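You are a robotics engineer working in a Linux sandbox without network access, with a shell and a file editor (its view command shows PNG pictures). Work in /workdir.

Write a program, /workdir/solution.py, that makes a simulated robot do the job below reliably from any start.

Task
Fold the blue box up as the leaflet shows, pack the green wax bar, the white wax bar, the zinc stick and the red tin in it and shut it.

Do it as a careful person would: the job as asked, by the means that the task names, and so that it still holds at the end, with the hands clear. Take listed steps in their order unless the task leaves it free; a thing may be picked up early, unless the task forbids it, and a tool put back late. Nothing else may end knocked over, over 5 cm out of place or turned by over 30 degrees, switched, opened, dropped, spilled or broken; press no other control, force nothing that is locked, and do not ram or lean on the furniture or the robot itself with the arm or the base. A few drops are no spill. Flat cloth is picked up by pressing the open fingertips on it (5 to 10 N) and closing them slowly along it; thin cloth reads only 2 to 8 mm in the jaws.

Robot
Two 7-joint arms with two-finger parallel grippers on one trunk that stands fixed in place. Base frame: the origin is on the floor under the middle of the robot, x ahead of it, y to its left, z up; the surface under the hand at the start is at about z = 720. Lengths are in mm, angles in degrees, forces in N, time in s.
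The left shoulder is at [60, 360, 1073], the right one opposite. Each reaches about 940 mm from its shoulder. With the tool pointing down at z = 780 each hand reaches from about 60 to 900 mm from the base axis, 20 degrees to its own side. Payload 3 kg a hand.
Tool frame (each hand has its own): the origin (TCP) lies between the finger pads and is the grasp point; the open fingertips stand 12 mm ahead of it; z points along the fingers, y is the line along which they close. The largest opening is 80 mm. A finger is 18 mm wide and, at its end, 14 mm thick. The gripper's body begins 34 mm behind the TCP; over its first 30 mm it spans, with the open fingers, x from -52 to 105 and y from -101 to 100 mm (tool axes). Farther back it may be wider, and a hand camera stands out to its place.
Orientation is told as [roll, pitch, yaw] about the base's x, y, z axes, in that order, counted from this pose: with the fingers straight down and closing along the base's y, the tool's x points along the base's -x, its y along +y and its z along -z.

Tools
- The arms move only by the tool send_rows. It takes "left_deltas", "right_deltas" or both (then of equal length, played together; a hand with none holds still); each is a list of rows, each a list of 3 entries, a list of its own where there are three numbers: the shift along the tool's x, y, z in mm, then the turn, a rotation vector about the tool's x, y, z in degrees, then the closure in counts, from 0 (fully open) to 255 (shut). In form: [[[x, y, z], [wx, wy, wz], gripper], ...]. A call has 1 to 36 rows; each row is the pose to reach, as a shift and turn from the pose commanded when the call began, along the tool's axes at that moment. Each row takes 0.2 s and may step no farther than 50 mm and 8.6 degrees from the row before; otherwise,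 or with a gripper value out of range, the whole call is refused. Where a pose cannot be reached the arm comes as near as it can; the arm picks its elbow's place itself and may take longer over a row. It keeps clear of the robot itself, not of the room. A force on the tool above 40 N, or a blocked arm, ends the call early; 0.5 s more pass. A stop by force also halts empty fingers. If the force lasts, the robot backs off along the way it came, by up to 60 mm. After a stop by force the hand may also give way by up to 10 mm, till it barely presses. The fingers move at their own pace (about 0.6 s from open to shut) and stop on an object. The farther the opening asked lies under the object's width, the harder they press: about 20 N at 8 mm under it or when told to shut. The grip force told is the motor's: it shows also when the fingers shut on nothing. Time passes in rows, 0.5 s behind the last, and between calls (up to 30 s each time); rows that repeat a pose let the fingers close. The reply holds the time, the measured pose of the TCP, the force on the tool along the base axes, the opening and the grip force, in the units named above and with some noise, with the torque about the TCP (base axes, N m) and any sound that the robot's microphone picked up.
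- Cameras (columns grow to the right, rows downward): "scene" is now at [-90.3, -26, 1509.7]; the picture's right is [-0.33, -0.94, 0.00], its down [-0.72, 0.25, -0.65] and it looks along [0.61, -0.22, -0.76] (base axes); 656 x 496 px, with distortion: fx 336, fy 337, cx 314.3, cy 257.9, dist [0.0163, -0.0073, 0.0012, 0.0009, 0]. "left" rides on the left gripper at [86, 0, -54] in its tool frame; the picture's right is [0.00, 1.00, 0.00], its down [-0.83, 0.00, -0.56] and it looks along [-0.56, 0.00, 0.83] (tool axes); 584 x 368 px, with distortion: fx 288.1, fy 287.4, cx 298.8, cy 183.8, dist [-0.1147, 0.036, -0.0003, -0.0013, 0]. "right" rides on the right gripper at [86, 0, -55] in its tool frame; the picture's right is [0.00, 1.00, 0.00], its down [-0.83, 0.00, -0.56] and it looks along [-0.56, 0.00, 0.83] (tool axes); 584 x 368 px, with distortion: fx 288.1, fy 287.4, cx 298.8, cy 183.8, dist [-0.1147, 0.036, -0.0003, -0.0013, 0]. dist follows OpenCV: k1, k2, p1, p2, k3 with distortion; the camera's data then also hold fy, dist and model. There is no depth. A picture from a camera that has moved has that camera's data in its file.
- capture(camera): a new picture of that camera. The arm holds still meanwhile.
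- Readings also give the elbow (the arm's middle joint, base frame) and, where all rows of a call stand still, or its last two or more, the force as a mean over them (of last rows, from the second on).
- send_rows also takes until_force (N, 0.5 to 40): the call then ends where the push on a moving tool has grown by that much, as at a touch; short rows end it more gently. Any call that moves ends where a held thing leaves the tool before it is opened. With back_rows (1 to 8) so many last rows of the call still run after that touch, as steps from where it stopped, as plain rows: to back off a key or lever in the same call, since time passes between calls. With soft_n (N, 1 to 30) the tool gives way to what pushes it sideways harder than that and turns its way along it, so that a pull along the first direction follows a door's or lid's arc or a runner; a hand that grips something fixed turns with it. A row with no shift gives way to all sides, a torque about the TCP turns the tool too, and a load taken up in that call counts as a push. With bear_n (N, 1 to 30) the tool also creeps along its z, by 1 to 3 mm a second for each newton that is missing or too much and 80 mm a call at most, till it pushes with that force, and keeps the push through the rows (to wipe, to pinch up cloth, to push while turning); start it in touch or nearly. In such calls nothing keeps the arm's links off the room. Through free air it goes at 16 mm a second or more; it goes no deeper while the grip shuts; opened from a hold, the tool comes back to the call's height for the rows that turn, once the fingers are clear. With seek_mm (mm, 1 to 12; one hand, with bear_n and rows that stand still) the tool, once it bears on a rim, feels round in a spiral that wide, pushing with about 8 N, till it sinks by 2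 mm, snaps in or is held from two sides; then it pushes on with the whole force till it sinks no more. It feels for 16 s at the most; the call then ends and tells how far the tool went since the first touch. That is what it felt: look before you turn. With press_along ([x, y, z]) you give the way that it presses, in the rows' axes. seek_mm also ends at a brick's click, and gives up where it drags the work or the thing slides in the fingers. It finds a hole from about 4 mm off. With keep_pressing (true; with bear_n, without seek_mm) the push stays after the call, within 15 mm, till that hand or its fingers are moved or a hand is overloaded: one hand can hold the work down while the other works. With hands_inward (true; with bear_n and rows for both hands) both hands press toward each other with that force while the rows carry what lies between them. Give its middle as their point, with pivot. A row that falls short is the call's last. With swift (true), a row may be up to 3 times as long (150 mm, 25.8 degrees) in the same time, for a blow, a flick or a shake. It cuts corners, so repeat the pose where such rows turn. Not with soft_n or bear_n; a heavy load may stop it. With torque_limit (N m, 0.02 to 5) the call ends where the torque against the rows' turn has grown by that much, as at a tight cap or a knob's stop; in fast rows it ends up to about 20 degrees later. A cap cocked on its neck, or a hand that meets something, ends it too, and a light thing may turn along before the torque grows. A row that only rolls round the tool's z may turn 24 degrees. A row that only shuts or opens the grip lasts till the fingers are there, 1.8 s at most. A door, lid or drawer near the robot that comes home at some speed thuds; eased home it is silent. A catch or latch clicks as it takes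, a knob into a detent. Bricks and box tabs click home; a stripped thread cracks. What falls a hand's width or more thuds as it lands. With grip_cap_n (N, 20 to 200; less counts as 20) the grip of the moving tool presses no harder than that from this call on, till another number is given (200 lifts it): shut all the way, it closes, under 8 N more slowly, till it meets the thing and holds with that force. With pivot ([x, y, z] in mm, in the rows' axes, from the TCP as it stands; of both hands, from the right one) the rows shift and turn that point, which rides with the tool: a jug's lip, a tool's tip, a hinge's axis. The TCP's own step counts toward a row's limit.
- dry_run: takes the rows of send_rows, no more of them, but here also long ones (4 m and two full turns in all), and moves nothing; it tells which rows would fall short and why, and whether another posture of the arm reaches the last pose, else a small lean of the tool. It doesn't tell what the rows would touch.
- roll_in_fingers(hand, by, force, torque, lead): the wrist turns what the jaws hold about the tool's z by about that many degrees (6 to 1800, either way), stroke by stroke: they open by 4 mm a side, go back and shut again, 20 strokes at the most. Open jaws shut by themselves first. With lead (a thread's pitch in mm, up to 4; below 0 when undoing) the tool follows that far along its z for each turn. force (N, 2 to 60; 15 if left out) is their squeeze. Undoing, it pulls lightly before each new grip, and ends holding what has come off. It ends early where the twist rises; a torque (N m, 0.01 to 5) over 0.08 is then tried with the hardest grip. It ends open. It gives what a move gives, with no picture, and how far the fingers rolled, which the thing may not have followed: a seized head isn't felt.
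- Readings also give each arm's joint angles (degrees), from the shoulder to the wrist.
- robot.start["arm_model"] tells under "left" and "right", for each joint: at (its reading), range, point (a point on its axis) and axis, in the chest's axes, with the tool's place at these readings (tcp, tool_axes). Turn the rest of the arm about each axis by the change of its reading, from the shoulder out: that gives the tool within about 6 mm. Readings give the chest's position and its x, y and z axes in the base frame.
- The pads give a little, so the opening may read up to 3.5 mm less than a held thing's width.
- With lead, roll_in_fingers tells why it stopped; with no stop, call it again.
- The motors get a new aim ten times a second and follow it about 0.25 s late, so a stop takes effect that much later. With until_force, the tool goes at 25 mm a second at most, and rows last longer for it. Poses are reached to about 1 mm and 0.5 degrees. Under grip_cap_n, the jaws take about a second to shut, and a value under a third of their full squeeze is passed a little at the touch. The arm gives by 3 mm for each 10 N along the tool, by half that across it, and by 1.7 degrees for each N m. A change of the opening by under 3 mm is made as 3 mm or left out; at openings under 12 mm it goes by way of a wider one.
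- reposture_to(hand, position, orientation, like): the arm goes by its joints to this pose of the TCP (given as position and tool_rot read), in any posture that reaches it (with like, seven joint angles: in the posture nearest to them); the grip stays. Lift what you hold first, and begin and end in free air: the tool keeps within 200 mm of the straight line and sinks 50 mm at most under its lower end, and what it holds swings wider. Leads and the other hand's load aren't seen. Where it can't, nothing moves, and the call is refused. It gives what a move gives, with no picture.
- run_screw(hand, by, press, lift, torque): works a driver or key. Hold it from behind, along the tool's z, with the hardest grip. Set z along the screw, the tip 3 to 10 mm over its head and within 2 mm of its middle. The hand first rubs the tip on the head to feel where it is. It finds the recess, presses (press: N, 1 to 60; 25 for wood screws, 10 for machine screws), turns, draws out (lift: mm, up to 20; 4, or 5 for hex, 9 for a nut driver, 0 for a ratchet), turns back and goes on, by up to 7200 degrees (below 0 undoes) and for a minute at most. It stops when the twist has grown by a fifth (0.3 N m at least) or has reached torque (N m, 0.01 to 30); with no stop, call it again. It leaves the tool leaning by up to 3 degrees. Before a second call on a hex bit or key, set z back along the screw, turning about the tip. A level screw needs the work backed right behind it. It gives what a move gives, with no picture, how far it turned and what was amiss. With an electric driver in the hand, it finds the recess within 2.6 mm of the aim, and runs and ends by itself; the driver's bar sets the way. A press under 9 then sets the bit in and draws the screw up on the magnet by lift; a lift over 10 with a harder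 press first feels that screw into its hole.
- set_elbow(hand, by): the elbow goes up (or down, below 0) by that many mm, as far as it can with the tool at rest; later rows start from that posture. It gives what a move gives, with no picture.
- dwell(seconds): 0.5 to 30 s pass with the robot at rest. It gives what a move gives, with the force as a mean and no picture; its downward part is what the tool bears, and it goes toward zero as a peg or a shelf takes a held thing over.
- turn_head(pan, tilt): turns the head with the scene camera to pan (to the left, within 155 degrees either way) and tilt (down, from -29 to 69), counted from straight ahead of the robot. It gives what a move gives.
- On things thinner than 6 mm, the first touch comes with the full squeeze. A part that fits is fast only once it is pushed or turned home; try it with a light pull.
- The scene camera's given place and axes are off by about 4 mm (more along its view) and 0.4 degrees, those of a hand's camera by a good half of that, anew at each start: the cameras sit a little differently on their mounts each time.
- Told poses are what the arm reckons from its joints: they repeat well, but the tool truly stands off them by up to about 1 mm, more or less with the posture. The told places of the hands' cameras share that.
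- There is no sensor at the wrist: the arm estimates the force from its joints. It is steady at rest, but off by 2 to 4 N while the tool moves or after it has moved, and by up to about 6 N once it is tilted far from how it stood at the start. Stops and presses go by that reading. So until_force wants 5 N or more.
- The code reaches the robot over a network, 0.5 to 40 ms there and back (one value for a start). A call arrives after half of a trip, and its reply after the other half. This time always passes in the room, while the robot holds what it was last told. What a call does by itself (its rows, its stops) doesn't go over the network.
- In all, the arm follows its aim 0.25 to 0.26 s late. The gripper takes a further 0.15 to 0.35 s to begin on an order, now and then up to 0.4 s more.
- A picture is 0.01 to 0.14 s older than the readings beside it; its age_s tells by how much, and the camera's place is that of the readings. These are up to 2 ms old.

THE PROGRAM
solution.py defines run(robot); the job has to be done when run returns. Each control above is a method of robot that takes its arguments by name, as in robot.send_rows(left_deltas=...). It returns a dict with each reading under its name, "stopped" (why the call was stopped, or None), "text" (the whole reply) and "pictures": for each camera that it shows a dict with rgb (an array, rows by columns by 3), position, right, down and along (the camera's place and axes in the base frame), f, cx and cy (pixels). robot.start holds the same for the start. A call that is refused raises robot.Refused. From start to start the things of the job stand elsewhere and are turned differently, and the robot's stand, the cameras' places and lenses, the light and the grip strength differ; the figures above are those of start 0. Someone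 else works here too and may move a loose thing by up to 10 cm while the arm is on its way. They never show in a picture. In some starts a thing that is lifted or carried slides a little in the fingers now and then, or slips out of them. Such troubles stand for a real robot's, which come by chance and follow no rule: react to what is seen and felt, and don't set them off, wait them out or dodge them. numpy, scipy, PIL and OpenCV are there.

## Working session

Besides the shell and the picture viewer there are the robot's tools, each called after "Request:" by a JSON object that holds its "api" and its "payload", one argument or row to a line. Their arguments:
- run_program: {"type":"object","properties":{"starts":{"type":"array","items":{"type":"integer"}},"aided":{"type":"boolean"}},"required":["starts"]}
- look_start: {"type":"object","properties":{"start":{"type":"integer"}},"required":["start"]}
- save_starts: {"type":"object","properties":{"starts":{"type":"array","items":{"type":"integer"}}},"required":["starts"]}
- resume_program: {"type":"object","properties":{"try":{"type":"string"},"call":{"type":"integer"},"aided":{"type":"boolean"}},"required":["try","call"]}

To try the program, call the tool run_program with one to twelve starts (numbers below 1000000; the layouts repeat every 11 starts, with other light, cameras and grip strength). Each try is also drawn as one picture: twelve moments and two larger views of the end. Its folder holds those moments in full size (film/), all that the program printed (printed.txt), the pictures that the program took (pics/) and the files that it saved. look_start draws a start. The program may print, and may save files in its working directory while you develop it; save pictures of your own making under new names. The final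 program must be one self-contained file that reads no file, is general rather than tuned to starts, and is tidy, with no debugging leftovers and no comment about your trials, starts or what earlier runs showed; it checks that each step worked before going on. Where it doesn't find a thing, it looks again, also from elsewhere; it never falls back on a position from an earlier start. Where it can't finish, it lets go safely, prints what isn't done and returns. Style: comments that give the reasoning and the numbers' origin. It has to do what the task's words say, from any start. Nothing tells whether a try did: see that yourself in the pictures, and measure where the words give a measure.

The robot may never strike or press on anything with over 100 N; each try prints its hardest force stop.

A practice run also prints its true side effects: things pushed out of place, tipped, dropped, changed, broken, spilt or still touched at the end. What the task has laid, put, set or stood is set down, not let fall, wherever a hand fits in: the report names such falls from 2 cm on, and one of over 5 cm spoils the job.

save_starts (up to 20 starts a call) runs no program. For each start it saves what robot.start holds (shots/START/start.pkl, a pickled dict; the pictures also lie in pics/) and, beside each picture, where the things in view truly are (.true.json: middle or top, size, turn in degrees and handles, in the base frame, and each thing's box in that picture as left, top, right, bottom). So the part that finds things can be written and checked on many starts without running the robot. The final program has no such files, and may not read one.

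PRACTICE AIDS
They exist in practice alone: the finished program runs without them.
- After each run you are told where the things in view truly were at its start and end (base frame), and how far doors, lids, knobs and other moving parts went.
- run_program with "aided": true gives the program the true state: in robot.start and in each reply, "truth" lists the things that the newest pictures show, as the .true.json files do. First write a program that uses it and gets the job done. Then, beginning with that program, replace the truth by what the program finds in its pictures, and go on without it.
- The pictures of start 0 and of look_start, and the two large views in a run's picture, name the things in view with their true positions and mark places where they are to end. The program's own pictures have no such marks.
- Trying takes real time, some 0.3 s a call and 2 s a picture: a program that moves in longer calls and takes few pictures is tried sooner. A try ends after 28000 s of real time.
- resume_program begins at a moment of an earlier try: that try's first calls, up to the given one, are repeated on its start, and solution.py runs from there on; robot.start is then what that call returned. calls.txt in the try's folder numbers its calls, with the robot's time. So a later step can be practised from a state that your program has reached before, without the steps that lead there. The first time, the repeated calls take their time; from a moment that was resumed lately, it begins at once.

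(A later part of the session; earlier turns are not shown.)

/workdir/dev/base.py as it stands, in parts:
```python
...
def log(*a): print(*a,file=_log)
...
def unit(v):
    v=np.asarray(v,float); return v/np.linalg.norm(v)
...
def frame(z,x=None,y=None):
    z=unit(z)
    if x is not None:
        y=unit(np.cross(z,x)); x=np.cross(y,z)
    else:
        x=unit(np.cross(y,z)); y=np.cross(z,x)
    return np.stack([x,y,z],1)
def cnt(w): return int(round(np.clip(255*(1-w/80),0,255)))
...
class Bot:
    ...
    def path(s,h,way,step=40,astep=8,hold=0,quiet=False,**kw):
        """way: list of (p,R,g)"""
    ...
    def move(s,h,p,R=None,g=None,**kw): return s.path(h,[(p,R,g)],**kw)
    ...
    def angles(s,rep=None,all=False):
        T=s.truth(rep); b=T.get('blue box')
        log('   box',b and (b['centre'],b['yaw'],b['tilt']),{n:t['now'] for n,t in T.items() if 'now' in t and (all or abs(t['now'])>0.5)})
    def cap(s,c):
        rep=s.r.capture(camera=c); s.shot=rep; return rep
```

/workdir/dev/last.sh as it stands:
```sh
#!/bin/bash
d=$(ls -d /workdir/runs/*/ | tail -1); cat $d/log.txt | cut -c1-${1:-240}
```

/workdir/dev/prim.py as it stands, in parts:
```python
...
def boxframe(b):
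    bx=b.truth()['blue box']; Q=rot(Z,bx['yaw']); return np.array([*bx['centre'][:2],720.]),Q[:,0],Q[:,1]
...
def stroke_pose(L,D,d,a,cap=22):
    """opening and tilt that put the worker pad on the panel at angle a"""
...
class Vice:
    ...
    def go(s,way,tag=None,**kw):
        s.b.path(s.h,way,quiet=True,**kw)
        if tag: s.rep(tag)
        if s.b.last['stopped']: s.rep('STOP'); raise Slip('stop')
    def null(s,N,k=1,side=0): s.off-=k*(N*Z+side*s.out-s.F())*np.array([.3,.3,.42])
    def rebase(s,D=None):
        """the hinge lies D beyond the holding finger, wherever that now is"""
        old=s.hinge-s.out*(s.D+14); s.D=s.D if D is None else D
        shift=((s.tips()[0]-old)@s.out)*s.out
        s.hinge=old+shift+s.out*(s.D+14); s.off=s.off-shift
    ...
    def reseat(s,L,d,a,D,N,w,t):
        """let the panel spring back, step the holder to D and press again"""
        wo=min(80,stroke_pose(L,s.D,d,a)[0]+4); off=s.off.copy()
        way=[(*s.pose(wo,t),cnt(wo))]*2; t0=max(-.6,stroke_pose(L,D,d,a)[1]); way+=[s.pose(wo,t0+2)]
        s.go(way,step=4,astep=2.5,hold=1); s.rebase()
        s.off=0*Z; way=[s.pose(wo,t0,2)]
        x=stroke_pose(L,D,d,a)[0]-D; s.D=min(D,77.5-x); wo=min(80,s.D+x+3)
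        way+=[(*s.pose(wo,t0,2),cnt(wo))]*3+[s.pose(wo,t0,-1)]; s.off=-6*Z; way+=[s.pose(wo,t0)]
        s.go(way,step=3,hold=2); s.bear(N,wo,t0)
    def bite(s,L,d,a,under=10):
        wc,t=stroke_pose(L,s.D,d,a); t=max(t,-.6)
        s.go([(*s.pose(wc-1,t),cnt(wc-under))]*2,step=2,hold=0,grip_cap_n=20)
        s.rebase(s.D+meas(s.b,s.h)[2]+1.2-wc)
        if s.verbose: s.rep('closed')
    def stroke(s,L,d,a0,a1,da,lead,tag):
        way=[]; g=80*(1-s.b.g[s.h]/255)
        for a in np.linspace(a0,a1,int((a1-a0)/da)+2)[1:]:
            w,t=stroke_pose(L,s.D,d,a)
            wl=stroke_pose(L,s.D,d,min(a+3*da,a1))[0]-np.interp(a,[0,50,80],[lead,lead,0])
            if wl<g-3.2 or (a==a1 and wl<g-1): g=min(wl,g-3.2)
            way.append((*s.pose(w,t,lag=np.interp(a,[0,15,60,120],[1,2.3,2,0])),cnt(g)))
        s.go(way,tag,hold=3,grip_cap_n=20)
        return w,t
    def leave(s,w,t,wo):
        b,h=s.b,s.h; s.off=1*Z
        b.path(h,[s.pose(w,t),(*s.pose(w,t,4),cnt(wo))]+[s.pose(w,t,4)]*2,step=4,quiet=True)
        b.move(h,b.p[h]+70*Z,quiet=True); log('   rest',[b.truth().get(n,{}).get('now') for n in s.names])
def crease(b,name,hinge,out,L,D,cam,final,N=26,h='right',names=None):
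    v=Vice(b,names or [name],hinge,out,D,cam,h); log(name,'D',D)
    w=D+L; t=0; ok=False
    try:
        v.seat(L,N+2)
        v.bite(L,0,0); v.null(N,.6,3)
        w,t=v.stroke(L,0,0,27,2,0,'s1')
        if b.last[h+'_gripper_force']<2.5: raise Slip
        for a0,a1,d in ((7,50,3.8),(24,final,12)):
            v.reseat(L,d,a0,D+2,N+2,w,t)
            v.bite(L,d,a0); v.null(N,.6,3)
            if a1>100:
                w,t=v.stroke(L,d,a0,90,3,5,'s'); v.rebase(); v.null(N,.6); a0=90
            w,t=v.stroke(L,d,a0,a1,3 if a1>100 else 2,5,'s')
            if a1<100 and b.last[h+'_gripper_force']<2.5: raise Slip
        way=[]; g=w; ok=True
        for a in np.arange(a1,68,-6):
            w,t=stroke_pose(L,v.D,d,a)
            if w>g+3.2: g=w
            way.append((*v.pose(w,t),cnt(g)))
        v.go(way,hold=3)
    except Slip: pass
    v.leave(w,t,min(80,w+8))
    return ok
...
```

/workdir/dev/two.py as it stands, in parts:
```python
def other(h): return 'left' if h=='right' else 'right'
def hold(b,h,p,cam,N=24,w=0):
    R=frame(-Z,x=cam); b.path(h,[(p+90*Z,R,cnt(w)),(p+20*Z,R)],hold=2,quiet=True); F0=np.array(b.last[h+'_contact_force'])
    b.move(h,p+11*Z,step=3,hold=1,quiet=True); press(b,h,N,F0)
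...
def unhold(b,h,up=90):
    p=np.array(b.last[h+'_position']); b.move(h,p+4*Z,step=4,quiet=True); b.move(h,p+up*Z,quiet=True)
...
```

View /tmp/o.png

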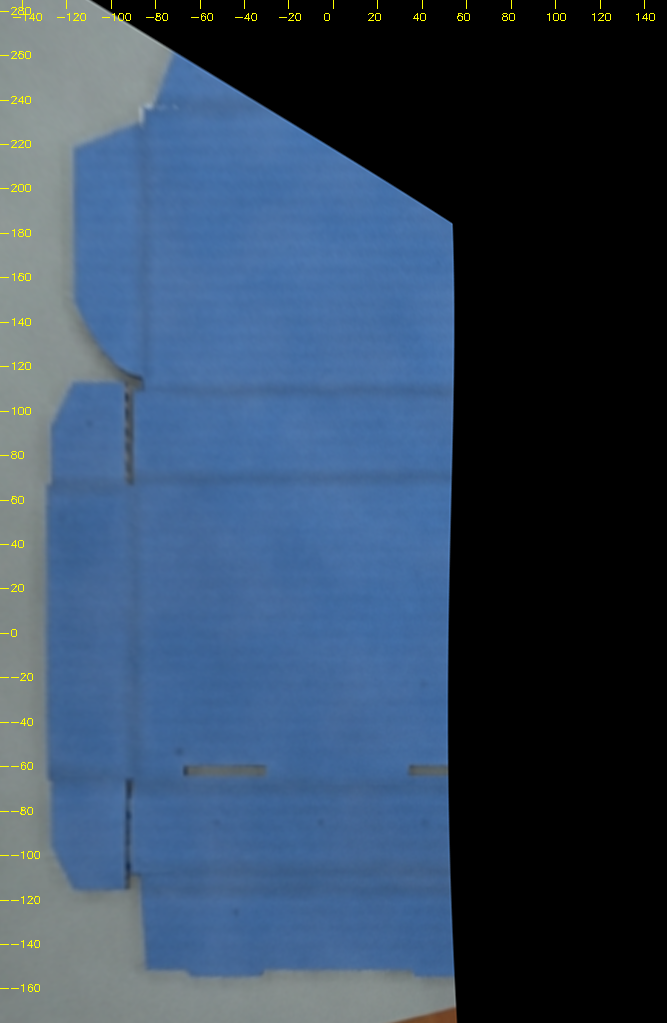

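```bash
cd /workdir && cat > dev/roll.py <<'EOF'
def chain(t1,t2,t3):
    P=[np.zeros(2)]; f=0
    for t,L in ((t1,39),(t2,7),(t3,37)):
        f+=np.radians(t); d=np.array([-np.cos(f),np.sin(f)]); P.append(P[-1]+L*d)
    return P,d,np.array([-d[1],d[0]])
def roll_tcp(t1,t2,t3,s,tilt,w,gap=0):
    P,d,n=chain(t1,t2,t3); t=np.radians(tilt); y=np.array([np.cos(t),np.sin(t)]); z=np.array([y[1],-y[0]])
    mid=P[2]+s*d+(1.5+gap+7*abs(y@n))*n
    return mid-(7+w/2)*y-12*z
KEY1=[(0,33,27,19,24,0,10),(0,33,27,19,24,0,3),(15,40,32,17,26,0,0),(32,43,35,16,31,0,0),(48,46,38,16,37,0,0)]
KEY2=[(48,46,38,16,37,26,0),(62,50,42,19,40,26,0),(76,54,46,23,34,26,0),(90,57,49,27,20,26,0)]
KEY3=[(90,62,55,30,10,26,0),(90,68,62,30,2,26,0)]
def between(K,n=4): return [np.array(a)+(np.array(b)-np.array(a))*i/n for a,b in zip(K,K[1:]) for i in range(1,n+1)]
EOF
cat > /tmp/d.py <<'EOF'
import numpy as np,cv2
exec(open('dev/roll.py').read())
ims=[]
for k in KEY1+KEY2+KEY3:
    im=np.full((330,420,3),255,np.uint8); f=lambda p:(int(290+p[0]*2.2),int(300-p[1]*2.2))
    cv2.line(im,f((-140,-1.5)),f((60,-1.5)),(0,0,0)); cv2.line(im,f((0,0)),f((60,0)),(200,100,0),6)
    P,_,_=chain(*k[:3])
    for a,b in zip(P,P[1:]): cv2.line(im,f(a),f(b),(200,100,0),6)
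    c=roll_tcp(*k); t=np.radians(k[4]); y=np.array([np.cos(t),np.sin(t)]); z=np.array([y[1],-y[0]]); w=k[5]
    for s in(-1,1): cv2.polylines(im,[np.array([f(c+s*(w/2+a)*y+b*z) for a,b in((0,12),(14,12),(14,-3),(25,-20),(25,-34),(0,-34))])],True,(0,0,255))
    cv2.polylines(im,[np.array([f(c+a*y+b*z) for a,b in((-101,-34),(101,-34),(101,-100),(-101,-100))])],True,(0,0,255))
    cv2.putText(im,str(k)+str(np.round(c+12*z-w/2*y)),(5,322),0,.45,(0,0,0)); ims.append(im)
while len(ims)%3: ims.append(ims[0]*0)
cv2.imwrite('/tmp/o.png',cv2.resize(np.vstack([np.hstack(ims[i:i+3]) for i in range(0,len(ims),3)]),None,fx=.75,fy=.75,interpolation=cv2.INTER_AREA))
EOF
python3 /tmp/d.py
```

```text
(no output)
```

View /tmp/o.png

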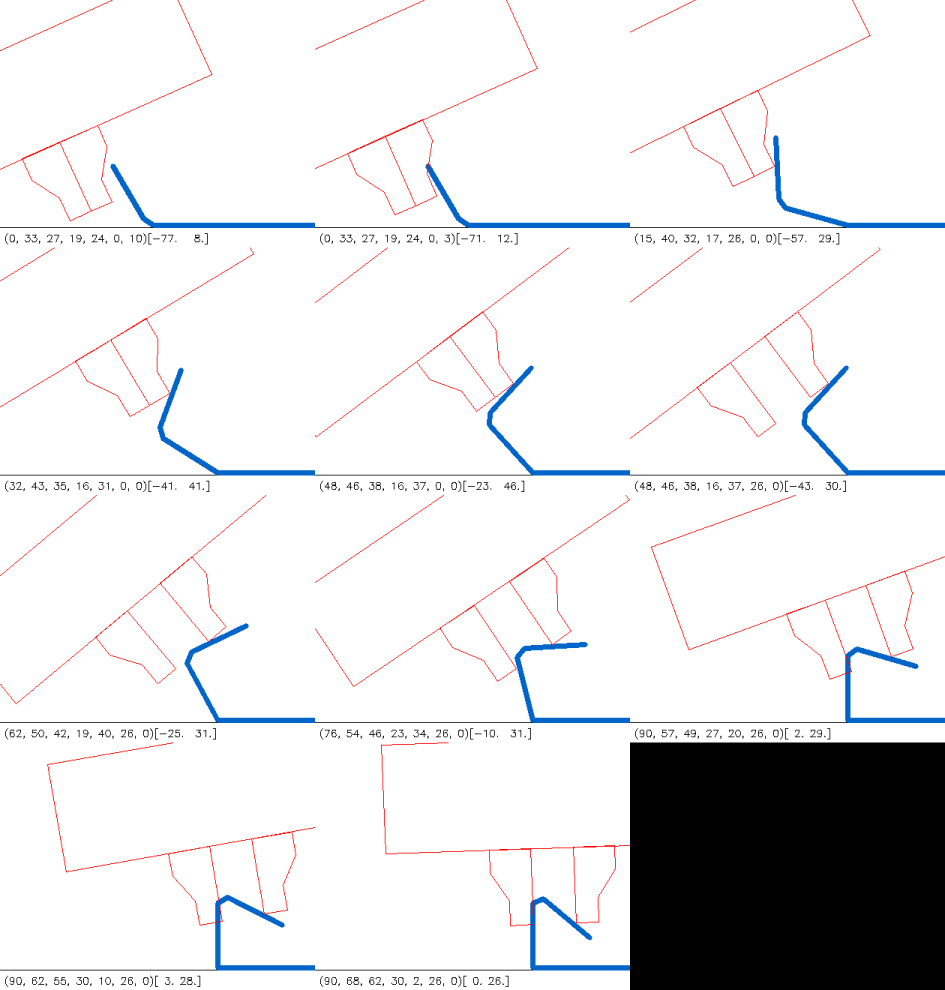

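```bash
cd /workdir && cat > dev/roll.py <<'EOF'
def cup(c,ex,ey,x,cam):
    def pose(u,v,t,w,g=None):
        t=np.radians(t); y=ey*np.cos(t)+Z*np.sin(t); z=ey*np.sin(t)-Z*np.cos(t)
        return c+x*ex+(u-69)*ey+(v+1.5)*Z-12*z+w/2*y,frame(z,x=cam),cnt(w if g is None else g)
    return pose
def roll(b,h,sx):
    c,ex,ey=boxframe(b); o=other(h)
    hold(b,o,c-sx*66*ex+50*ey,unit(-sx*ex+ey),N=24)
    c,ex,ey=boxframe(b); P=cup(c,ex,ey,sx*35,sx*ex)
    b.path(h,[P(-85,80,24,0),P(-80,8,24,0)],hold=1,quiet=True)
    for K in ([(-71,12,24,0),(-57,29,26,0)],[(-41,41,31,0)],[(-23,46,37,0)],[(-23,46,37,0,26),(-43,30,37,26)],[(-25,31,40,26)],[(-10,31,34,26)],[(-2.5,29,22,26)],[(-2,27,10,26),(-2,24,0,26)]):
        b.path(h,[P(*k) for k in K],step=6,astep=4,hold=1); b.angles()
    for k in ((-2,19,0,22),(-2,14,0,18),(-2,10,0,14)):
        b.path(h,[P(*k)],step=3,hold=1,grip_cap_n=40); b.angles()
    unhold(b,o)
    b.path(h,[P(-2,10,0,10,0)],hold=4); b.angles(); log(b.last[h+'_gripper_force'])
    b.path(h,[P(-2,10,0,10,26)],hold=3); b.angles()
    b.move(h,b.p[h]+90*Z); b.angles()
EOF
cat dev/base.py dev/prim.py dev/two.py dev/roll.py > solution.py; cat >> solution.py <<'EOF'
def run(robot):
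    b=Bot(robot); b.cap('scene')
    c,ex,ey=boxframe(b)
    b.move('left',c-160*ex+60*ey+100*Z,frame(-Z,x=unit(-ex+ey)))
    crease(b,'inner wall',c-110.5*ey+10*ex,-ey,42,33,1,122,names=['front wall','wall top','inner wall'])
    b.move('right',c-150*ey+50*ex+110*Z)
    roll(b,'right',1)
    b.cap('scene'); b.angles()
EOF
python3 - <<'EOF'
import numpy as np
# camera side check for the vice: out=-ey, cam=+1 -> y=-out=ey, z=-Z
ey=np.array([0,1,0]); print(np.cross(ey,[0,0,-1]))
EOF
```

```text
[-1  0  0]
```

```bash
cd /workdir && sed -i 's/-ey,42,33,1,122/-ey,42,33,-1,122/' solution.py
```

```text
(no output)
```

Request:
{"api": "resume_program", "payload": {
  "try": "022_start7",
  "call": 96,
  "aided": true
}}

```text
start 7: the program ran to its end; ended at 257 s after 36 calls; force stops 1, the hardest at 60 N; side effects: none; picture: runs/023_start7/film.png
truly, at the start (base frame, mm): blue box middle [628.0, -283.0, 721.0], turned -91.0 degrees; green wax bar middle [508.0, -56.0, 732.0], turned -62.0 degrees; blue box inside top [629.0, -283.0, 723.0], turned -91.0 degrees; white wax bar middle [599.0, 6.0, 732.0], turned 4.0 degrees; zinc stick middle [561.0, -484.0, 733.0], turned 80.0 degrees; red tin middle [762.0, -463.0, 731.0], turned 30.0 degrees; blue box left side middle [630.0, -172.0, 721.0], turned to 0.0 degrees (shut 90.0, open 0.0); blue box left front ear middle [540.0, -171.0, 721.0], turned to 0.0 degrees (shut 90.0, open 0.0); blue box left back ear middle [718.0, -174.0, 721.0], turned to 0.0 degrees (shut 90.0, open 0.0); blue box right front ear middle [536.0, -393.0, 721.0], turned to 0.0 degrees (shut 90.0, open 0.0); blue box inner wall middle [494.0, -281.0, 721.0], turned to 0.0 degrees (shut 90.0, open 0.0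); blue box left lid wing middle [804.0, -185.0, 721.0], turned to 0.0 degrees (shut 90.0, open 0.0); blue box wall top middle [516.0, -281.0, 721.0], turned to -0.0 degrees (shut 90.0, open 0.0); blue box front wall middle [539.0, -282.0, 721.0], turned to -0.0 degrees (shut 90.0, open 0.0); blue box right side middle [626.0, -394.0, 721.0], turned to 0.0 degrees (shut 90.0, open 0.0); blue box back wall middle [716.0, -285.0, 721.0], turned to -0.0 degrees (shut 90.0, open 0.0)
truly, at the end (base frame, mm): blue box middle [555.0, -253.0, 722.0], turned -99.0 degrees; green wax bar middle [508.0, -56.0, 732.0], turned -62.0 degrees; blue box inside top [557.0, -253.0, 723.0], turned -99.0 degrees; white wax bar middle [599.0, 6.0, 732.0], turned 4.0 degrees; zinc stick middle [561.0, -484.0, 733.0], turned 80.0 degrees; blue box right front ear middle [473.0, -318.0, 748.0], turned to 75.6 degrees (shut 90.0, open 0.0); blue box left back ear middle [657.0, -169.0, 740.0], turned to -1.1 degrees (shut 90.0, open 0.0); blue box left side middle [570.0, -156.0, 740.0], turned to 70.8 degrees (shut 90.0, open 0.0); blue box front wall middle [467.0, -240.0, 722.0], turned to 0.6 degrees (shut 90.0, open 0.0); blue box wall top middle [445.0, -236.0, 722.0], turned to -0.5 degrees (shut 90.0, open 0.0); blue box back wall middle [643.0, -266.0, 722.0], turned to 0.0 degrees (shut 90.0, open 0.0); blue box right side middle [541.0, -350.0, 740.0], turned to 69.8 degrees (shut 90.0, open 0.0); blue box inner wall middle [423.0, -233.0, 722.0], turned to -0.6 degrees (shut 90.0, open 0.0); blue box left front ear middle [496.0, -168.0, 748.0], turned to 77.7 degrees (shut 90.0, open 0.0); blue box left lid wing middle [743.0, -178.0, 722.0], turned to 0.0 degrees (shut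 90.0, open 0.0); blue box lid middle [726.0, -278.0, 721.0], turned to -0.0 degrees (shut 90.0, open 0.0)
truly, parts that move: blue box left side turns from 90 (shut) to 0 (open) degrees: 0 at the start, 0 to 89.8 on the way, 70.8 at the end; blue box left front ear turns from 90 (shut) to 0 (open) degrees: 0 at the start, -1.1 to 152.4 on the way, 77.7 at the end; blue box left back ear turns from 90 (shut) to 0 (open) degrees: 0 at the start, -1.1 to 0 on the way, -1.1 at the end; blue box right front ear turns from 90 (shut) to 0 (open) degrees: 0 at the start, -1.2 to 148.3 on the way, 75.6 at the end; blue box inner wall turns from 90 (shut) to 0 (open) degrees: 0 at the start, -0.6 to 14.1 on the way, -0.6 at the end; blue box left lid wing turns from 90 (shut) to 0 (open) degrees: 0 at the start, 0 to 0 on the way, 0 at the end; blue box wall top turns from 90 (shut) to 0 (open) degrees: -0 at the start, -0.5 to 14 on the way, -0.5 at the end; blue box front wall turns from 90 (shut) to 0 (open) degrees: -0 at the start, -0 to 0.6 on the way, 0.6 at the end
```

```bash
cd /workdir && dev/last.sh | sed -e "s/'[a-z]* back ear': -1.[0-9],\? \?//g"
```

```text
t199.5 left [ 633.3 -102.4  820. ] err [-0.1 -0.2  0.5] 0.1 F [1.2, 0.7, 0.0] w 0.0 
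inner wall D 33
s1      t219 in (-46.8 1.0) out (36.9 17.6) tilt 11.2 w 71.4/64.9 gf 20 F 2 2 33 [-0.0, 14.0, 14.1] D32.9 [552.0, -251.0] -99.0 
STOP    t220 in (-47.7 2.7) out (39.7 15.9) tilt 8.6 w 74.4/78.7 gf 0 F -3 -1 2 [0.6, -0.5, -0.6] D32.9 [552.0, -252.0] -99.0 stopped in row 3 (right hand): the force on the tool passed its limit 
   rest [0.6, -0.5, -0.6]
t223.1 right [ 393.  -276.9  830. ] err [ 0.7 -0.2 -0.8] 0.6 F [2.3, 2.9, 0.5] w 79.8 
hold left [-1.7  0.  22.6]
   box ([555.0, -253.0, 721.0], -99.0, 0) {'left side': 70.8, 'inner wall': -0.6, 'right front ear': 75.6, 'left front ear': 77.7, 'front wall': 0.6, }
t234.7 right [ 419.9 -267.   761.3] err [-0.6 -0.5 -0.5] 0.6 F [0.0, 0.3, -1.7] w 0.0 
   box ([555.0, -253.0, 721.0], -99.0, 0) {'inner wall': -0.6, 'left side': 70.8, 'front wall': 0.6, 'right front ear': 75.6, 'left front ear': 77.7, 'right side': 69.8}
t236.2 right [ 434.8 -269.4  772.8] err [-0.3  0.3 -0.9] 0.5 F [1.1, 2.9, -1.6] w 0.0 
   box ([555.0, -253.0, 721.0], -99.0, 0) {'left side': 70.8, 'inner wall': -0.6, 'front wall': 0.6, 'right front ear': 75.6, 'left front ear': 77.7, 'right side': 69.8}
t237.6 right [ 451.5 -272.   777.1] err [-0.   0.2 -1.1] 0.9 F [1.2, 1.3, -1.2] w 0.0 
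   box ([556.0, -253.0, 721.0], -99.0, 0) {'right front ear': 75.6, 'left side': 70.8, 'front wall': 0.6, 'inner wall': -0.6, 'left front ear': 77.7, 'right side': 69.8}
t239.5 right [ 442.  -270.5  768.9] err [-0.5  0.4 -0.9] 0.8 F [0.6, 1.9, -0.3] w 26.0 
   box ([556.0, -253.0, 721.0], -99.0, 0) {'left side': 70.8, 'front wall': 0.6, 'right front ear': 75.6, 'inner wall': -0.6, 'left front ear': 77.7, 'right side': 69.8}
t240.9 right [ 458.9 -273.2  770. ] err [-1.   0.  -1.4] 0.6 F [1.9, 1.1, -0.9] w 26.0 
   box ([556.0, -253.0, 721.0], -99.0, 0) {'right front ear': 75.6, 'front wall': 0.6, 'left side': 70.8, 'inner wall': -0.6, 'left front ear': 77.7, 'right side': 69.8}
t242.2 right [ 475.5 -275.8  769.7] err [-0.6  0.3 -1.4] 0.6 F [-0.2, 2.0, 0.5] w 26.0 
   box ([556.0, -253.0, 721.0], -99.0, 0) {'right front ear': 75.6, 'front wall': 0.6, 'left side': 70.8, 'inner wall': -0.6, 'right side': 69.8, 'left front ear': 77.7}
t243.8 right [ 486.4 -277.6  766.5] err [-1.   0.2 -1.5] 0.6 F [-0.7, -0.2, 0.0] w 26.0 
   box ([556.0, -253.0, 721.0], -99.0, 0) {'right front ear': 75.6, 'left side': 70.8, 'front wall': 0.6, 'inner wall': -0.6, 'right side': 69.8, 'left front ear': 77.7}
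t245.9 right [ 492.2 -278.5  757.5] err [-0.7 -0.  -1.7] 0.8 F [1.0, 2.2, -0.6] w 26.0 
   box ([556.0, -253.0, 721.0], -99.0, 0) {'right front ear': 75.6, 'front wall': 0.6, 'left side': 70.8, 'inner wall': -0.6, 'right side': 69.8, 'left front ear': 77.7}
t247.1 right [ 490.3 -278.2  752.5] err [-0.7  0.6 -1.9] 0.7 F [2.2, 0.1, 0.4] w 22.0 
   box ([556.0, -253.0, 721.0], -99.0, 0) {'right front ear': 75.6, 'front wall': 0.6, 'left side': 70.8, 'inner wall': -0.6, 'right side': 69.8, 'left front ear': 77.7}
t248.2 right [ 488.3 -277.9  747.5] err [-1.1 -0.  -2.1] 0.8 F [1.4, -0.2, 0.2] w 18.0 
   box ([556.0, -253.0, 721.0], -99.0, 0) {'right front ear': 75.6, 'front wall': 0.6, 'left side': 70.8, 'inner wall': -0.6, 'right side': 69.8, 'left front ear': 77.7}
t249.9 right [ 486.3 -277.6  743.5] err [-0.5 -0.2 -2.1] 0.8 F [0.0, -0.3, -0.6] w 14.0 
   box ([556.0, -253.0, 721.0], -99.0, 0) {'right front ear': 75.6, 'front wall': 0.6, 'left side': 70.8, 'inner wall': -0.6, 'right side': 69.8, 'left front ear': 77.7}
t254.2 right [ 484.3 -277.2  743.5] err [-0.5 -0.1 -1.9] 0.8 F [1.1, -1.0, -0.6] w 0.0 
   box ([555.0, -253.0, 722.0], -99.0, 0) {'right front ear': 75.6, 'front wall': 0.6, 'inner wall': -0.6, 'right side': 69.8, 'left side': 70.8, 'left front ear': 77.7, }
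27.0
t255.9 right [ 484.3 -277.2  743.5] err [-0.5 -0.1 -1.9] 0.8 F [1.2, -0.9, -0.6] w 26.0 
   box ([555.0, -253.0, 722.0], -99.0, 0) {'right front ear': 75.6, 'front wall': 0.6, 'inner wall': -0.6, 'right side': 69.8, 'left side': 70.8, 'left front ear': 77.7, }
t257.1 right [ 484.3 -277.2  833.5] err [ 0.4 -0.6 -1.8] 0.8 F [1.5, 0.4, 0.2] w 26.0 
   box ([555.0, -253.0, 722.0], -99.0, 0) {'right front ear': 75.6, 'left side': 70.8, 'front wall': 0.6, 'right side': 69.8, 'inner wall': -0.6, 'left front ear': 77.7}
   box ([555.0, -253.0, 722.0], -99.0, 0) {'right front ear': 75.6, 'left side': 70.8, 'front wall': 0.6, 'right side': 69.8, 'inner wall': -0.6, 'left front ear': 77.7}
```

```bash
cd /workdir && python3 - <<'EOF'
s=open('dev/prim.py').read()
old=s[s.index("        wo=min(80,stroke_pose(L,s.D,d,a)[0]+4); off"):s.index("        s.off=0*Z; way=[s.pose(wo,t0,2)]")]
new='''        wo=min(80,stroke_pose(L,s.D,d,a)[0]+4); s.off=s.off*[1,1,.35]
        way=[s.pose(w,t)]*2+[(*s.pose(wo,t),cnt(wo))]*2; t0=max(-.6,stroke_pose(L,D,d,a)[1]); way+=[s.pose(wo,t0+2)]
        s.go(way,step=4,astep=2.5,hold=1); s.rebase()
'''
s=s.replace(old,new)
s=s.replace("def crease(b,name,hinge,out,L,D,cam,final,N=26,h='right',names=None):","def crease(b,name,hinge,out,L,D,cam,final,N=26,h='right',names=None,first=27,then=None):")
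s=s.replace("w,t=v.stroke(L,0,0,27,2,0,'s1')","w,t=v.stroke(L,0,0,first,2,6 if first>30 else 0,'s1')")
s=s.replace("for a0,a1,d in ((7,50,3.8),(24,final,12)):","for a0,a1,d in then or ((7,50,3.8),(24,final,12)):")
s=s.replace("np.interp(a,[0,50,80],[lead,lead,0])","np.interp(a,[0,50,80],[lead,lead,0])")
open('dev/prim.py','w').write(s)
EOF
cat dev/base.py dev/prim.py dev/two.py dev/roll.py > solution.py; cat >> solution.py <<'EOF'
def run(robot):
    b=Bot(robot); b.cap('scene')
    c,ex,ey=boxframe(b)
    b.move('left',c-160*ex+60*ey+100*Z,frame(-Z,x=unit(-ex+ey)))
    if not crease(b,'inner wall',c-110.5*ey+10*ex,-ey,42,33,-1,122,names=['front wall','wall top','inner wall'],first=52,then=[(14,122,8)]): return
    b.move('right',c-150*ey+50*ex+110*Z)
    roll(b,'right',1)
    b.cap('scene'); b.angles()
EOF
cat > dev/last.sh <<'EOF'
#!/bin/bash
d=$(ls -d /workdir/runs/*/ | tail -1); cat $d/log.txt | cut -c1-${1:-240}
EOF
python3 - <<'EOF'
s=open('/workdir/dev/base.py').read()
old=s[s.index("        log('   box',b and"):s.index("    def cap(")]
new='''        N=['left side','right side','left front ear','right front ear','front wall','wall top','inner wall','left back ear','right back ear','back wall','lid','left lid wing','right lid wing','lid flap']
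        A=['S','','FE','','F','','','BE','','B','L','W','','fl']; N+=[n for n,t in T.items() if 'now' in t and n not in N]; A+=N[len(A):]
        log('   box',b and '%d %d %d y%d t%d'%(*b['centre'],b['yaw'],b['tilt']),' '.join((a and '|'+a+' ')+('%.0f'%T[n]['now'] if n in T else '?') for a,n in zip(A,N)))
'''
open('/workdir/dev/base.py','w').write(s.replace(old,new))
t=open('/workdir/solution.py').read(); open('/workdir/solution.py','w').write(t.replace(old,new))
EOF
```

```text
(no output)
```

Request:
{"api": "resume_program", "payload": {
  "try": "022_start7",
  "call": 96,
  "aided": true
}}

```text
start 7: the program ran to its end; ended at 224 s after 11 calls; force stops 1, the hardest at 40 N; side effects: none; picture: runs/024_start7/film.png
truly, at the start (base frame, mm): blue box middle [628.0, -283.0, 721.0], turned -91.0 degrees; green wax bar middle [508.0, -56.0, 732.0], turned -62.0 degrees; blue box inside top [629.0, -283.0, 723.0], turned -91.0 degrees; white wax bar middle [599.0, 6.0, 732.0], turned 4.0 degrees; zinc stick middle [561.0, -484.0, 733.0], turned 80.0 degrees; red tin middle [762.0, -463.0, 731.0], turned 30.0 degrees; blue box left side middle [630.0, -172.0, 721.0], turned to 0.0 degrees (shut 90.0, open 0.0); blue box left front ear middle [540.0, -171.0, 721.0], turned to 0.0 degrees (shut 90.0, open 0.0); blue box left back ear middle [718.0, -174.0, 721.0], turned to 0.0 degrees (shut 90.0, open 0.0); blue box right front ear middle [536.0, -393.0, 721.0], turned to 0.0 degrees (shut 90.0, open 0.0); blue box inner wall middle [494.0, -281.0, 721.0], turned to 0.0 degrees (shut 90.0, open 0.0); blue box left lid wing middle [804.0, -185.0, 721.0], turned to 0.0 degrees (shut 90.0, open 0.0); blue box wall top middle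 [516.0, -281.0, 721.0], turned to -0.0 degrees (shut 90.0, open 0.0); blue box front wall middle [539.0, -282.0, 721.0], turned to -0.0 degrees (shut 90.0, open 0.0); blue box right side middle [626.0, -394.0, 721.0], turned to 0.0 degrees (shut 90.0, open 0.0); blue box back wall middle [716.0, -285.0, 721.0], turned to -0.0 degrees (shut 90.0, open 0.0)
truly, at the end (base frame, mm): blue box middle [569.0, -253.0, 722.0], turned -99.0 degrees; green wax bar middle [508.0, -56.0, 732.0], turned -62.0 degrees; blue box inside top [571.0, -253.0, 723.0], turned -99.0 degrees; white wax bar middle [599.0, 6.0, 732.0], turned 4.0 degrees; zinc stick middle [561.0, -484.0, 733.0], turned 80.0 degrees; red tin middle [762.0, -463.0, 731.0], turned 30.0 degrees; blue box inner wall middle [438.0, -233.0, 728.0], turned to 17.1 degrees (shut 90.0, open 0.0); blue box wall top middle [459.0, -236.0, 722.0], turned to 1.7 degrees (shut 90.0, open 0.0); blue box front wall middle [481.0, -240.0, 721.0], turned to -0.0 degrees (shut 90.0, open 0.0); blue box right front ear middle [487.0, -318.0, 748.0], turned to 75.5 degrees (shut 90.0, open 0.0); blue box left side middle [584.0, -156.0, 740.0], turned to 70.8 degrees (shut 90.0, open 0.0); blue box left back ear middle [671.0, -169.0, 740.0], turned to -1.1 degrees (shut 90.0, open 0.0); blue box left front ear middle [511.0, -168.0, 748.0], turned to 77.6 degrees (shut 90.0, open 0.0); blue box right side middle [554.0, -350.0, 740.0], turned to 69.8 degrees (shut 90.0, open 0.0); blue box left lid wing middle [757.0, -179.0, 722.0], turned to 0.0 degrees (shut 90.0, open 0.0); blue box back wall middle [657.0, -267.0, 722.0], turned to -0.0 degrees (shut 90.0, open 0.0)
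truly, parts that move: blue box left side turns from 90 (shut) to 0 (open) degrees: 0 at the start, 0 to 70.8 on the way, 70.8 at the end; blue box left front ear turns from 90 (shut) to 0 (open) degrees: 0 at the start, 0 to 77.8 on the way, 77.6 at the end; blue box left back ear turns from 90 (shut) to 0 (open) degrees: 0 at the start, -1.1 to 0 on the way, -1.1 at the end; blue box right front ear turns from 90 (shut) to 0 (open) degrees: 0 at the start, 0 to 75.7 on the way, 75.5 at the end; blue box inner wall turns from 90 (shut) to 0 (open) degrees: 0 at the start, -0.1 to 17.1 on the way, 17.1 at the end; blue box left lid wing turns from 90 (shut) to 0 (open) degrees: 0 at the start, 0 to 0 on the way, 0 at the end; blue box wall top turns from 90 (shut) to 0 (open) degrees: -0 at the start, -0 to 1.7 on the way, 1.7 at the end; blue box front wall turns from 90 (shut) to 0 (open) degrees: -0 at the start, -0 to 0.1 on the way, -0 at the end
```

```bash
cd /workdir && dev/last.sh
```

```text
t199.5 left [ 633.3 -102.4  820. ] err [ 0.3 -0.3  0.6] 0.4 F [0.9, 0.4, -0.1] w 0.0 
inner wall D 33
s1      t221 in (-50.3 1.1) out (30.2 32.5) tilt 21.3 w 72.4/61.5 gf 0 F 4 -0 13 [0.0, 1.7, 17.1] D33.3 [573.0, -254.0] -99.0 stopped in row 28 (right hand): the force on the tool passed its limit
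STOP    t221 in (-50.3 1.1) out (30.2 32.5) tilt 21.3 w 72.4/61.5 gf 0 F 4 -0 13 [0.0, 1.7, 17.1] D33.3 [573.0, -254.0] -99.0 stopped in row 28 (right hand): the force on the tool passed its limit
   rest [-0.0, 1.7, 17.1]
```

```bash
cd /workdir && python3 - <<'EOF'
s=open('dev/prim.py').read()
old=s[s.index("    def stroke(s,L,d"):s.index("    def leave(")]
new='''    def stroke(s,L,d,a0,a1,da,lead,tag,N=25):
        g=80*(1-s.b.g[s.h]/255); A=np.linspace(a0,a1,int((a1-a0)/da)+2)[1:]
        for part in np.array_split(A,int(np.ceil(len(A)/8))):
            way=[]
            for a in part:
                w,t=stroke_pose(L,s.D,d,a)
                wl=stroke_pose(L,s.D,d,min(a+3*da,a1))[0]-np.interp(a,[0,50,80],[lead,lead,0])
                if wl<g-3.2 or (a==a1 and wl<g-1): g=min(wl,g-3.2)
                way.append((*s.pose(w,t,lag=np.interp(a,[0,15,60,120],[1,2.3,2,0])),cnt(g)))
            s.go(way,tag,hold=2,grip_cap_n=20)
            s.null(np.interp(a,[50,80],[N,N-7]),.8,3)
        return w,t
'''
s=s.replace(old,new).replace("first,2,6 if first>30 else 0,'s1')","first,2,0,'s1')").replace("v.bite(L,0,0);","v.bite(L,0,0,10 if first<30 else 12);")
s=s.replace('''            if a1>100:
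                w,t=v.stroke(L,d,a0,90,3,5,'s'); v.rebase(); v.null(N,.6); a0=90
''','')
open('dev/prim.py','w').write(s)
EOF
cat dev/base.py dev/prim.py dev/two.py dev/roll.py > solution.py; cat >> solution.py <<'EOF'
def run(robot):
    b=Bot(robot); b.cap('scene')
    c,ex,ey=boxframe(b)
    b.move('left',c-160*ex+60*ey+100*Z,frame(-Z,x=unit(-ex+ey)))
    if not crease(b,'inner wall',c-110.5*ey+10*ex,-ey,42,33,-1,122,names=['front wall','wall top','inner wall'],first=46,then=[(12,122,6)]): return
    b.move('right',c-150*ey+50*ex+110*Z)
    roll(b,'right',1)
    b.cap('scene'); b.angles()
EOF
```

```text
(no output)
```

Request:
{"api": "resume_program", "payload": {
  "try": "022_start7",
  "call": 96,
  "aided": true
}}

```text
start 7: the program ran to its end; ended at 291 s after 48 calls; force stops 0; side effects: none; picture: runs/025_start7/film.png
truly, at the start (base frame, mm): blue box middle [628.0, -283.0, 721.0], turned -91.0 degrees; green wax bar middle [508.0, -56.0, 732.0], turned -62.0 degrees; blue box inside top [629.0, -283.0, 723.0], turned -91.0 degrees; white wax bar middle [599.0, 6.0, 732.0], turned 4.0 degrees; zinc stick middle [561.0, -484.0, 733.0], turned 80.0 degrees; red tin middle [762.0, -463.0, 731.0], turned 30.0 degrees; blue box left side middle [630.0, -172.0, 721.0], turned to 0.0 degrees (shut 90.0, open 0.0); blue box left front ear middle [540.0, -171.0, 721.0], turned to 0.0 degrees (shut 90.0, open 0.0); blue box left back ear middle [718.0, -174.0, 721.0], turned to 0.0 degrees (shut 90.0, open 0.0); blue box right front ear middle [536.0, -393.0, 721.0], turned to 0.0 degrees (shut 90.0, open 0.0); blue box inner wall middle [494.0, -281.0, 721.0], turned to 0.0 degrees (shut 90.0, open 0.0); blue box left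 lid wing middle [804.0, -185.0, 721.0], turned to 0.0 degrees (shut 90.0, open 0.0); blue box wall top middle [516.0, -281.0, 721.0], turned to -0.0 degrees (shut 90.0, open 0.0); blue box front wall middle [539.0, -282.0, 721.0], turned to -0.0 degrees (shut 90.0, open 0.0); blue box right side middle [626.0, -394.0, 721.0], turned to 0.0 degrees (shut 90.0, open 0.0); blue box back wall middle [716.0, -285.0, 721.0], turned to -0.0 degrees (shut 90.0, open 0.0)
truly, at the end (base frame, mm): blue box middle [613.0, -257.0, 722.0], turned -96.0 degrees; green wax bar middle [508.0, -56.0, 732.0], turned -62.0 degrees; blue box inside top [615.0, -258.0, 723.0], turned -96.0 degrees; white wax bar middle [599.0, 6.0, 732.0], turned 4.0 degrees; red tin middle [762.0, -463.0, 731.0], turned 30.0 degrees; blue box inner wall middle [481.0, -244.0, 730.0], turned to 20.3 degrees (shut 90.0, open 0.0); blue box right front ear middle [534.0, -326.0, 748.0], turned to 75.3 degrees (shut 90.0, open 0.0); blue box wall top middle [502.0, -246.0, 722.0], turned to 4.1 degrees (shut 90.0, open 0.0); blue box front wall middle [525.0, -249.0, 722.0], turned to -0.1 degrees (shut 90.0, open 0.0); blue box left side middle [623.0, -160.0, 740.0], turned to 70.8 degrees (shut 90.0, open 0.0); blue box left front ear middle [550.0, -175.0, 748.0], turned to 77.4 degrees (shut 90.0, open 0.0); blue box left back ear middle [710.0, -168.0, 740.0], turned to -1.1 degrees (shut 90.0, open 0.0); blue box right side middle [603.0, -355.0, 740.0], turned to 69.8 degrees (shut 90.0, open 0.0); blue box back wall middle [701.0, -266.0, 722.0], turned to -0.0 degrees (shut 90.0, open 0.0); blue box left lid wing middle [797.0, -174.0, 722.0], turned to 0.1 degrees (shut 90.0, open 0.0); blue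 box right back ear middle [691.0, -364.0, 739.0], turned to -1.2 degrees (shut 90.0, open 0.0)
truly, parts that move: blue box left side turns from 90 (shut) to 0 (open) degrees: 0 at the start, 0 to 70.8 on the way, 70.8 at the end; blue box left front ear turns from 90 (shut) to 0 (open) degrees: 0 at the start, 0 to 77.8 on the way, 77.4 at the end; blue box left back ear turns from 90 (shut) to 0 (open) degrees: 0 at the start, -1.1 to 0 on the way, -1.1 at the end; blue box right front ear turns from 90 (shut) to 0 (open) degrees: 0 at the start, 0 to 75.7 on the way, 75.3 at the end; blue box inner wall turns from 90 (shut) to 0 (open) degrees: 0 at the start, -0.2 to 41.5 on the way, 20.3 at the end; blue box left lid wing turns from 90 (shut) to 0 (open) degrees: 0 at the start, 0 to 0.1 on the way, 0.1 at the end; blue box wall top turns from 90 (shut) to 0 (open) degrees: -0 at the start, -0 to 16.8 on the way, 4.1 at the end; blue box front wall turns from 90 (shut) to 0 (open) degrees: -0 at the start, -0.8 to 11.2 on the way, -0.1 at the end
```

```bash
cd /workdir && dev/last.sh
```

```text
t199.5 left [ 633.3 -102.4  820. ] err [-0.1 -0.2  0.5] 0.1 F [1.2, 0.7, 0.0] w 0.0 
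inner wall D 33
s1      t217 in (-47.2 1.5) out (39.6 9.7) tilt 5.4 w 73.2/63.1 gf 17 F 1 2 31 [0.0, 8.4, 8.0] D33.1 [551.0, -251.0] -99.0 
s1      t220 in (-47.3 1.1) out (35.5 20.2) tilt 13.0 w 71.0/63.1 gf 18 F 1 1 29 [-0.0, 16.0, 16.5] D33.1 [551.0, -251.0] -99.0 
s1      t222 in (-47.0 1.3) out (28.0 29.5) tilt 20.6 w 66.2/63.1 gf 9 F -1 1 30 [-0.0, 16.8, 34.9] D33.1 [551.0, -251.0] -99.0 
s       t235 in (-41.7 0.5) out (33.3 17.0) tilt 12.4 w 62.8/59.3 gf 14 F 6 -0 32 [-0.0, 7.4, 20.3] D28.1 [560.0, -253.0] -99.0 
s       t242 in (-41.6 1.2) out (24.4 29.1) tilt 22.9 w 57.6/51.8 gf 16 F 6 1 34 [-0.0, 9.5, 41.5] D28.1 [560.0, -253.0] -99.0 
s       t244 in (-37.8 0.5) out (14.3 22.2) tilt 22.6 w 42.4/44.2 gf 0 F 4 -1 20 [-0.0, 4.8, 20.5] D28.1 [569.0, -255.0] -99.0 
s       t247 in (-36.4 1.5) out (1.1 16.6) tilt 22.0 w 26.4/27.9 gf 0 F 4 0 16 [-0.0, 4.8, 20.5] D28.1 [568.0, -255.0] -99.0 
s       t249 in (-40.1 0.4) out (-3.3 15.0) tilt 21.6 w 25.6/24.5 gf 0 F 7 0 21 [-0.0, 4.8, 20.5] D28.1 [571.0, -257.0] -99.0 
   rest [0.0, 4.8, 20.5]
t255.8 right [ 393.  -276.9  830. ] err [-0.4 -0.4  0.3] 0.1 F [1.8, 1.5, 0.3] w 60.2 
hold left [-1.  -0.9  1.1]
   box 574 -256 722 y-99 t0 |S 71 ? |FE 78 75 |F 0 5 20 |BE -1 ? |B -0 |L 0 |W 0 ? |fl ?
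t267.9 right [ 438.9 -270.   761.3] err [ 0.7 -0.3 -0.2] 0.4 F [0.5, 2.3, -2.2] w 3.6 
   box 588 -255 722 y-98 t0 |S 71 ? |FE 78 75 |F 4 9 32 |BE -1 ? |B 0 |L 0 |W 0 ? |fl ?
t269.4 right [ 453.8 -272.4  772.8] err [-0.1 -0.8  0. ] 0.5 F [-0.4, 2.0, 0.7] w 2.4 
   box 598 -257 724 y-97 t2 |S 71 70 |FE 78 75 |F 8 11 34 |BE -1 ? |B 2 |L ? |W 0 ? |fl ?
t270.8 right [ 470.5 -275.   777.1] err [-0.  -0.5 -0.6] 0.7 F [-1.9, 1.0, -0.1] w 2.6 
   box 613 -257 724 y-97 t2 |S 71 70 |FE 77 75 |F 11 10 33 |BE -1 ? |B 2 |L ? |W 0 ? |fl ?
t273.1 right [ 461.  -273.5  768.9] err [ 0.4 -0.6 -0.2] 0.2 F [1.2, 0.2, -0.9] w 25.6 
   box 614 -257 722 y-96 t0 |S 71 70 |FE 77 75 |F 0 4 21 |BE -1 ? |B -0 |L ? |W 0 ? |fl ?
t274.5 right [ 477.9 -276.2  770. ] err [ 0.3 -0.3 -0.4] 0.2 F [-0.5, 1.7, -0.6] w 25.6 
   box 614 -257 722 y-96 t0 |S 71 70 |FE 77 75 |F 0 4 21 |BE -1 ? |B -0 |L ? |W 0 ? |fl ?
t275.9 right [ 494.5 -278.8  769.7] err [ 0.6 -0.2  0.1] 0.3 F [0.7, 1.2, -0.1] w 25.6 
   box 614 -257 722 y-96 t0 |S 71 70 |FE 77 75 |F 0 4 21 |BE -1 ? |B -0 |L ? |W 0 ? |fl ?
t277.4 right [ 505.4 -280.6  766.5] err [ 0.1 -0.6  0. ] 0.2 F [1.3, 0.9, 0.1] w 25.6 
   box 614 -257 722 y-96 t0 |S 71 70 |FE 77 75 |F 0 4 21 |BE -1 ? |B -0 |L ? |W 0 ? |fl ?
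t278.8 right [ 511.2 -281.5  757.5] err [-2.9 -0.5  5.8] 13.7 F [-0.1, 1.8, 0.1] w 25.6 right hand out of reach, approached as far as the arm can: row 4 (row 4: the arm would meet the other arm; short by 2.0 mm and 4.0 degrees)
   box 614 -257 722 y-96 t0 |S 71 70 |FE 77 75 |F 0 4 21 |BE -1 ? |B -0 |L ? |W 0 ? |fl ?
t279.9 right [ 509.3 -281.2  752.5] err [-2.  -0.8  5.4] 13.7 F [2.1, 1.0, 0.0] w 21.6 
   box 614 -257 722 y-96 t0 |S 71 70 |FE 77 75 |F 0 4 21 |BE -1 ? |B -0 |L ? |W 0 ? |fl ?
t281.1 right [ 507.3 -280.9  747.5] err [-1.1 -0.9  4.9] 13.7 F [1.0, 1.1, 0.3] w 17.6 
   box 614 -257 722 y-96 t0 |S 71 70 |FE 77 75 |F 0 4 21 |BE -1 ? |B -0 |L ? |W 0 ? |fl ?
t282.2 right [ 505.3 -280.6  743.5] err [ 0.4 -0.9  5.1] 13.7 F [1.0, 0.7, -0.1] w 14.6 
   box 614 -257 722 y-96 t0 |S 71 70 |FE 77 75 |F 0 4 21 |BE -1 ? |B -0 |L ? |W 0 ? |fl ?
t287.6 right [ 503.3 -280.2  743.5] err [ 0.7 -1.2  4.8] 13.7 F [0.7, 0.1, -0.2] w 0.0 
   box 614 -257 722 y-96 t0 |S 71 70 |FE 77 75 |F 0 4 21 |BE -1 -1 |B -0 |L ? |W ? ? |fl ?
27.1
t289.3 right [ 503.3 -280.2  743.5] err [ 0.7 -1.2  4.8] 13.7 F [0.9, 0.0, -0.2] w 26.0 
   box 613 -257 722 y-96 t0 |S 71 70 |FE 77 75 |F -0 4 20 |BE -1 -1 |B -0 |L ? |W ? ? |fl ?
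t290.6 right [ 503.3 -280.2  833.5] err [-20.8   2.5   2.1] 13.7 F [0.2, 1.2, -0.3] w 26.0 
   box 613 -257 722 y-96 t0 |S 71 70 |FE 77 75 |F -0 4 20 |BE -1 ? |B -0 |L ? |W 0 ? |fl ?
   box 613 -257 722 y-96 t0 |S 71 70 |FE 77 75 |F -0 4 20 |BE -1 ? |B -0 |L ? |W 0 ? |fl ?
```

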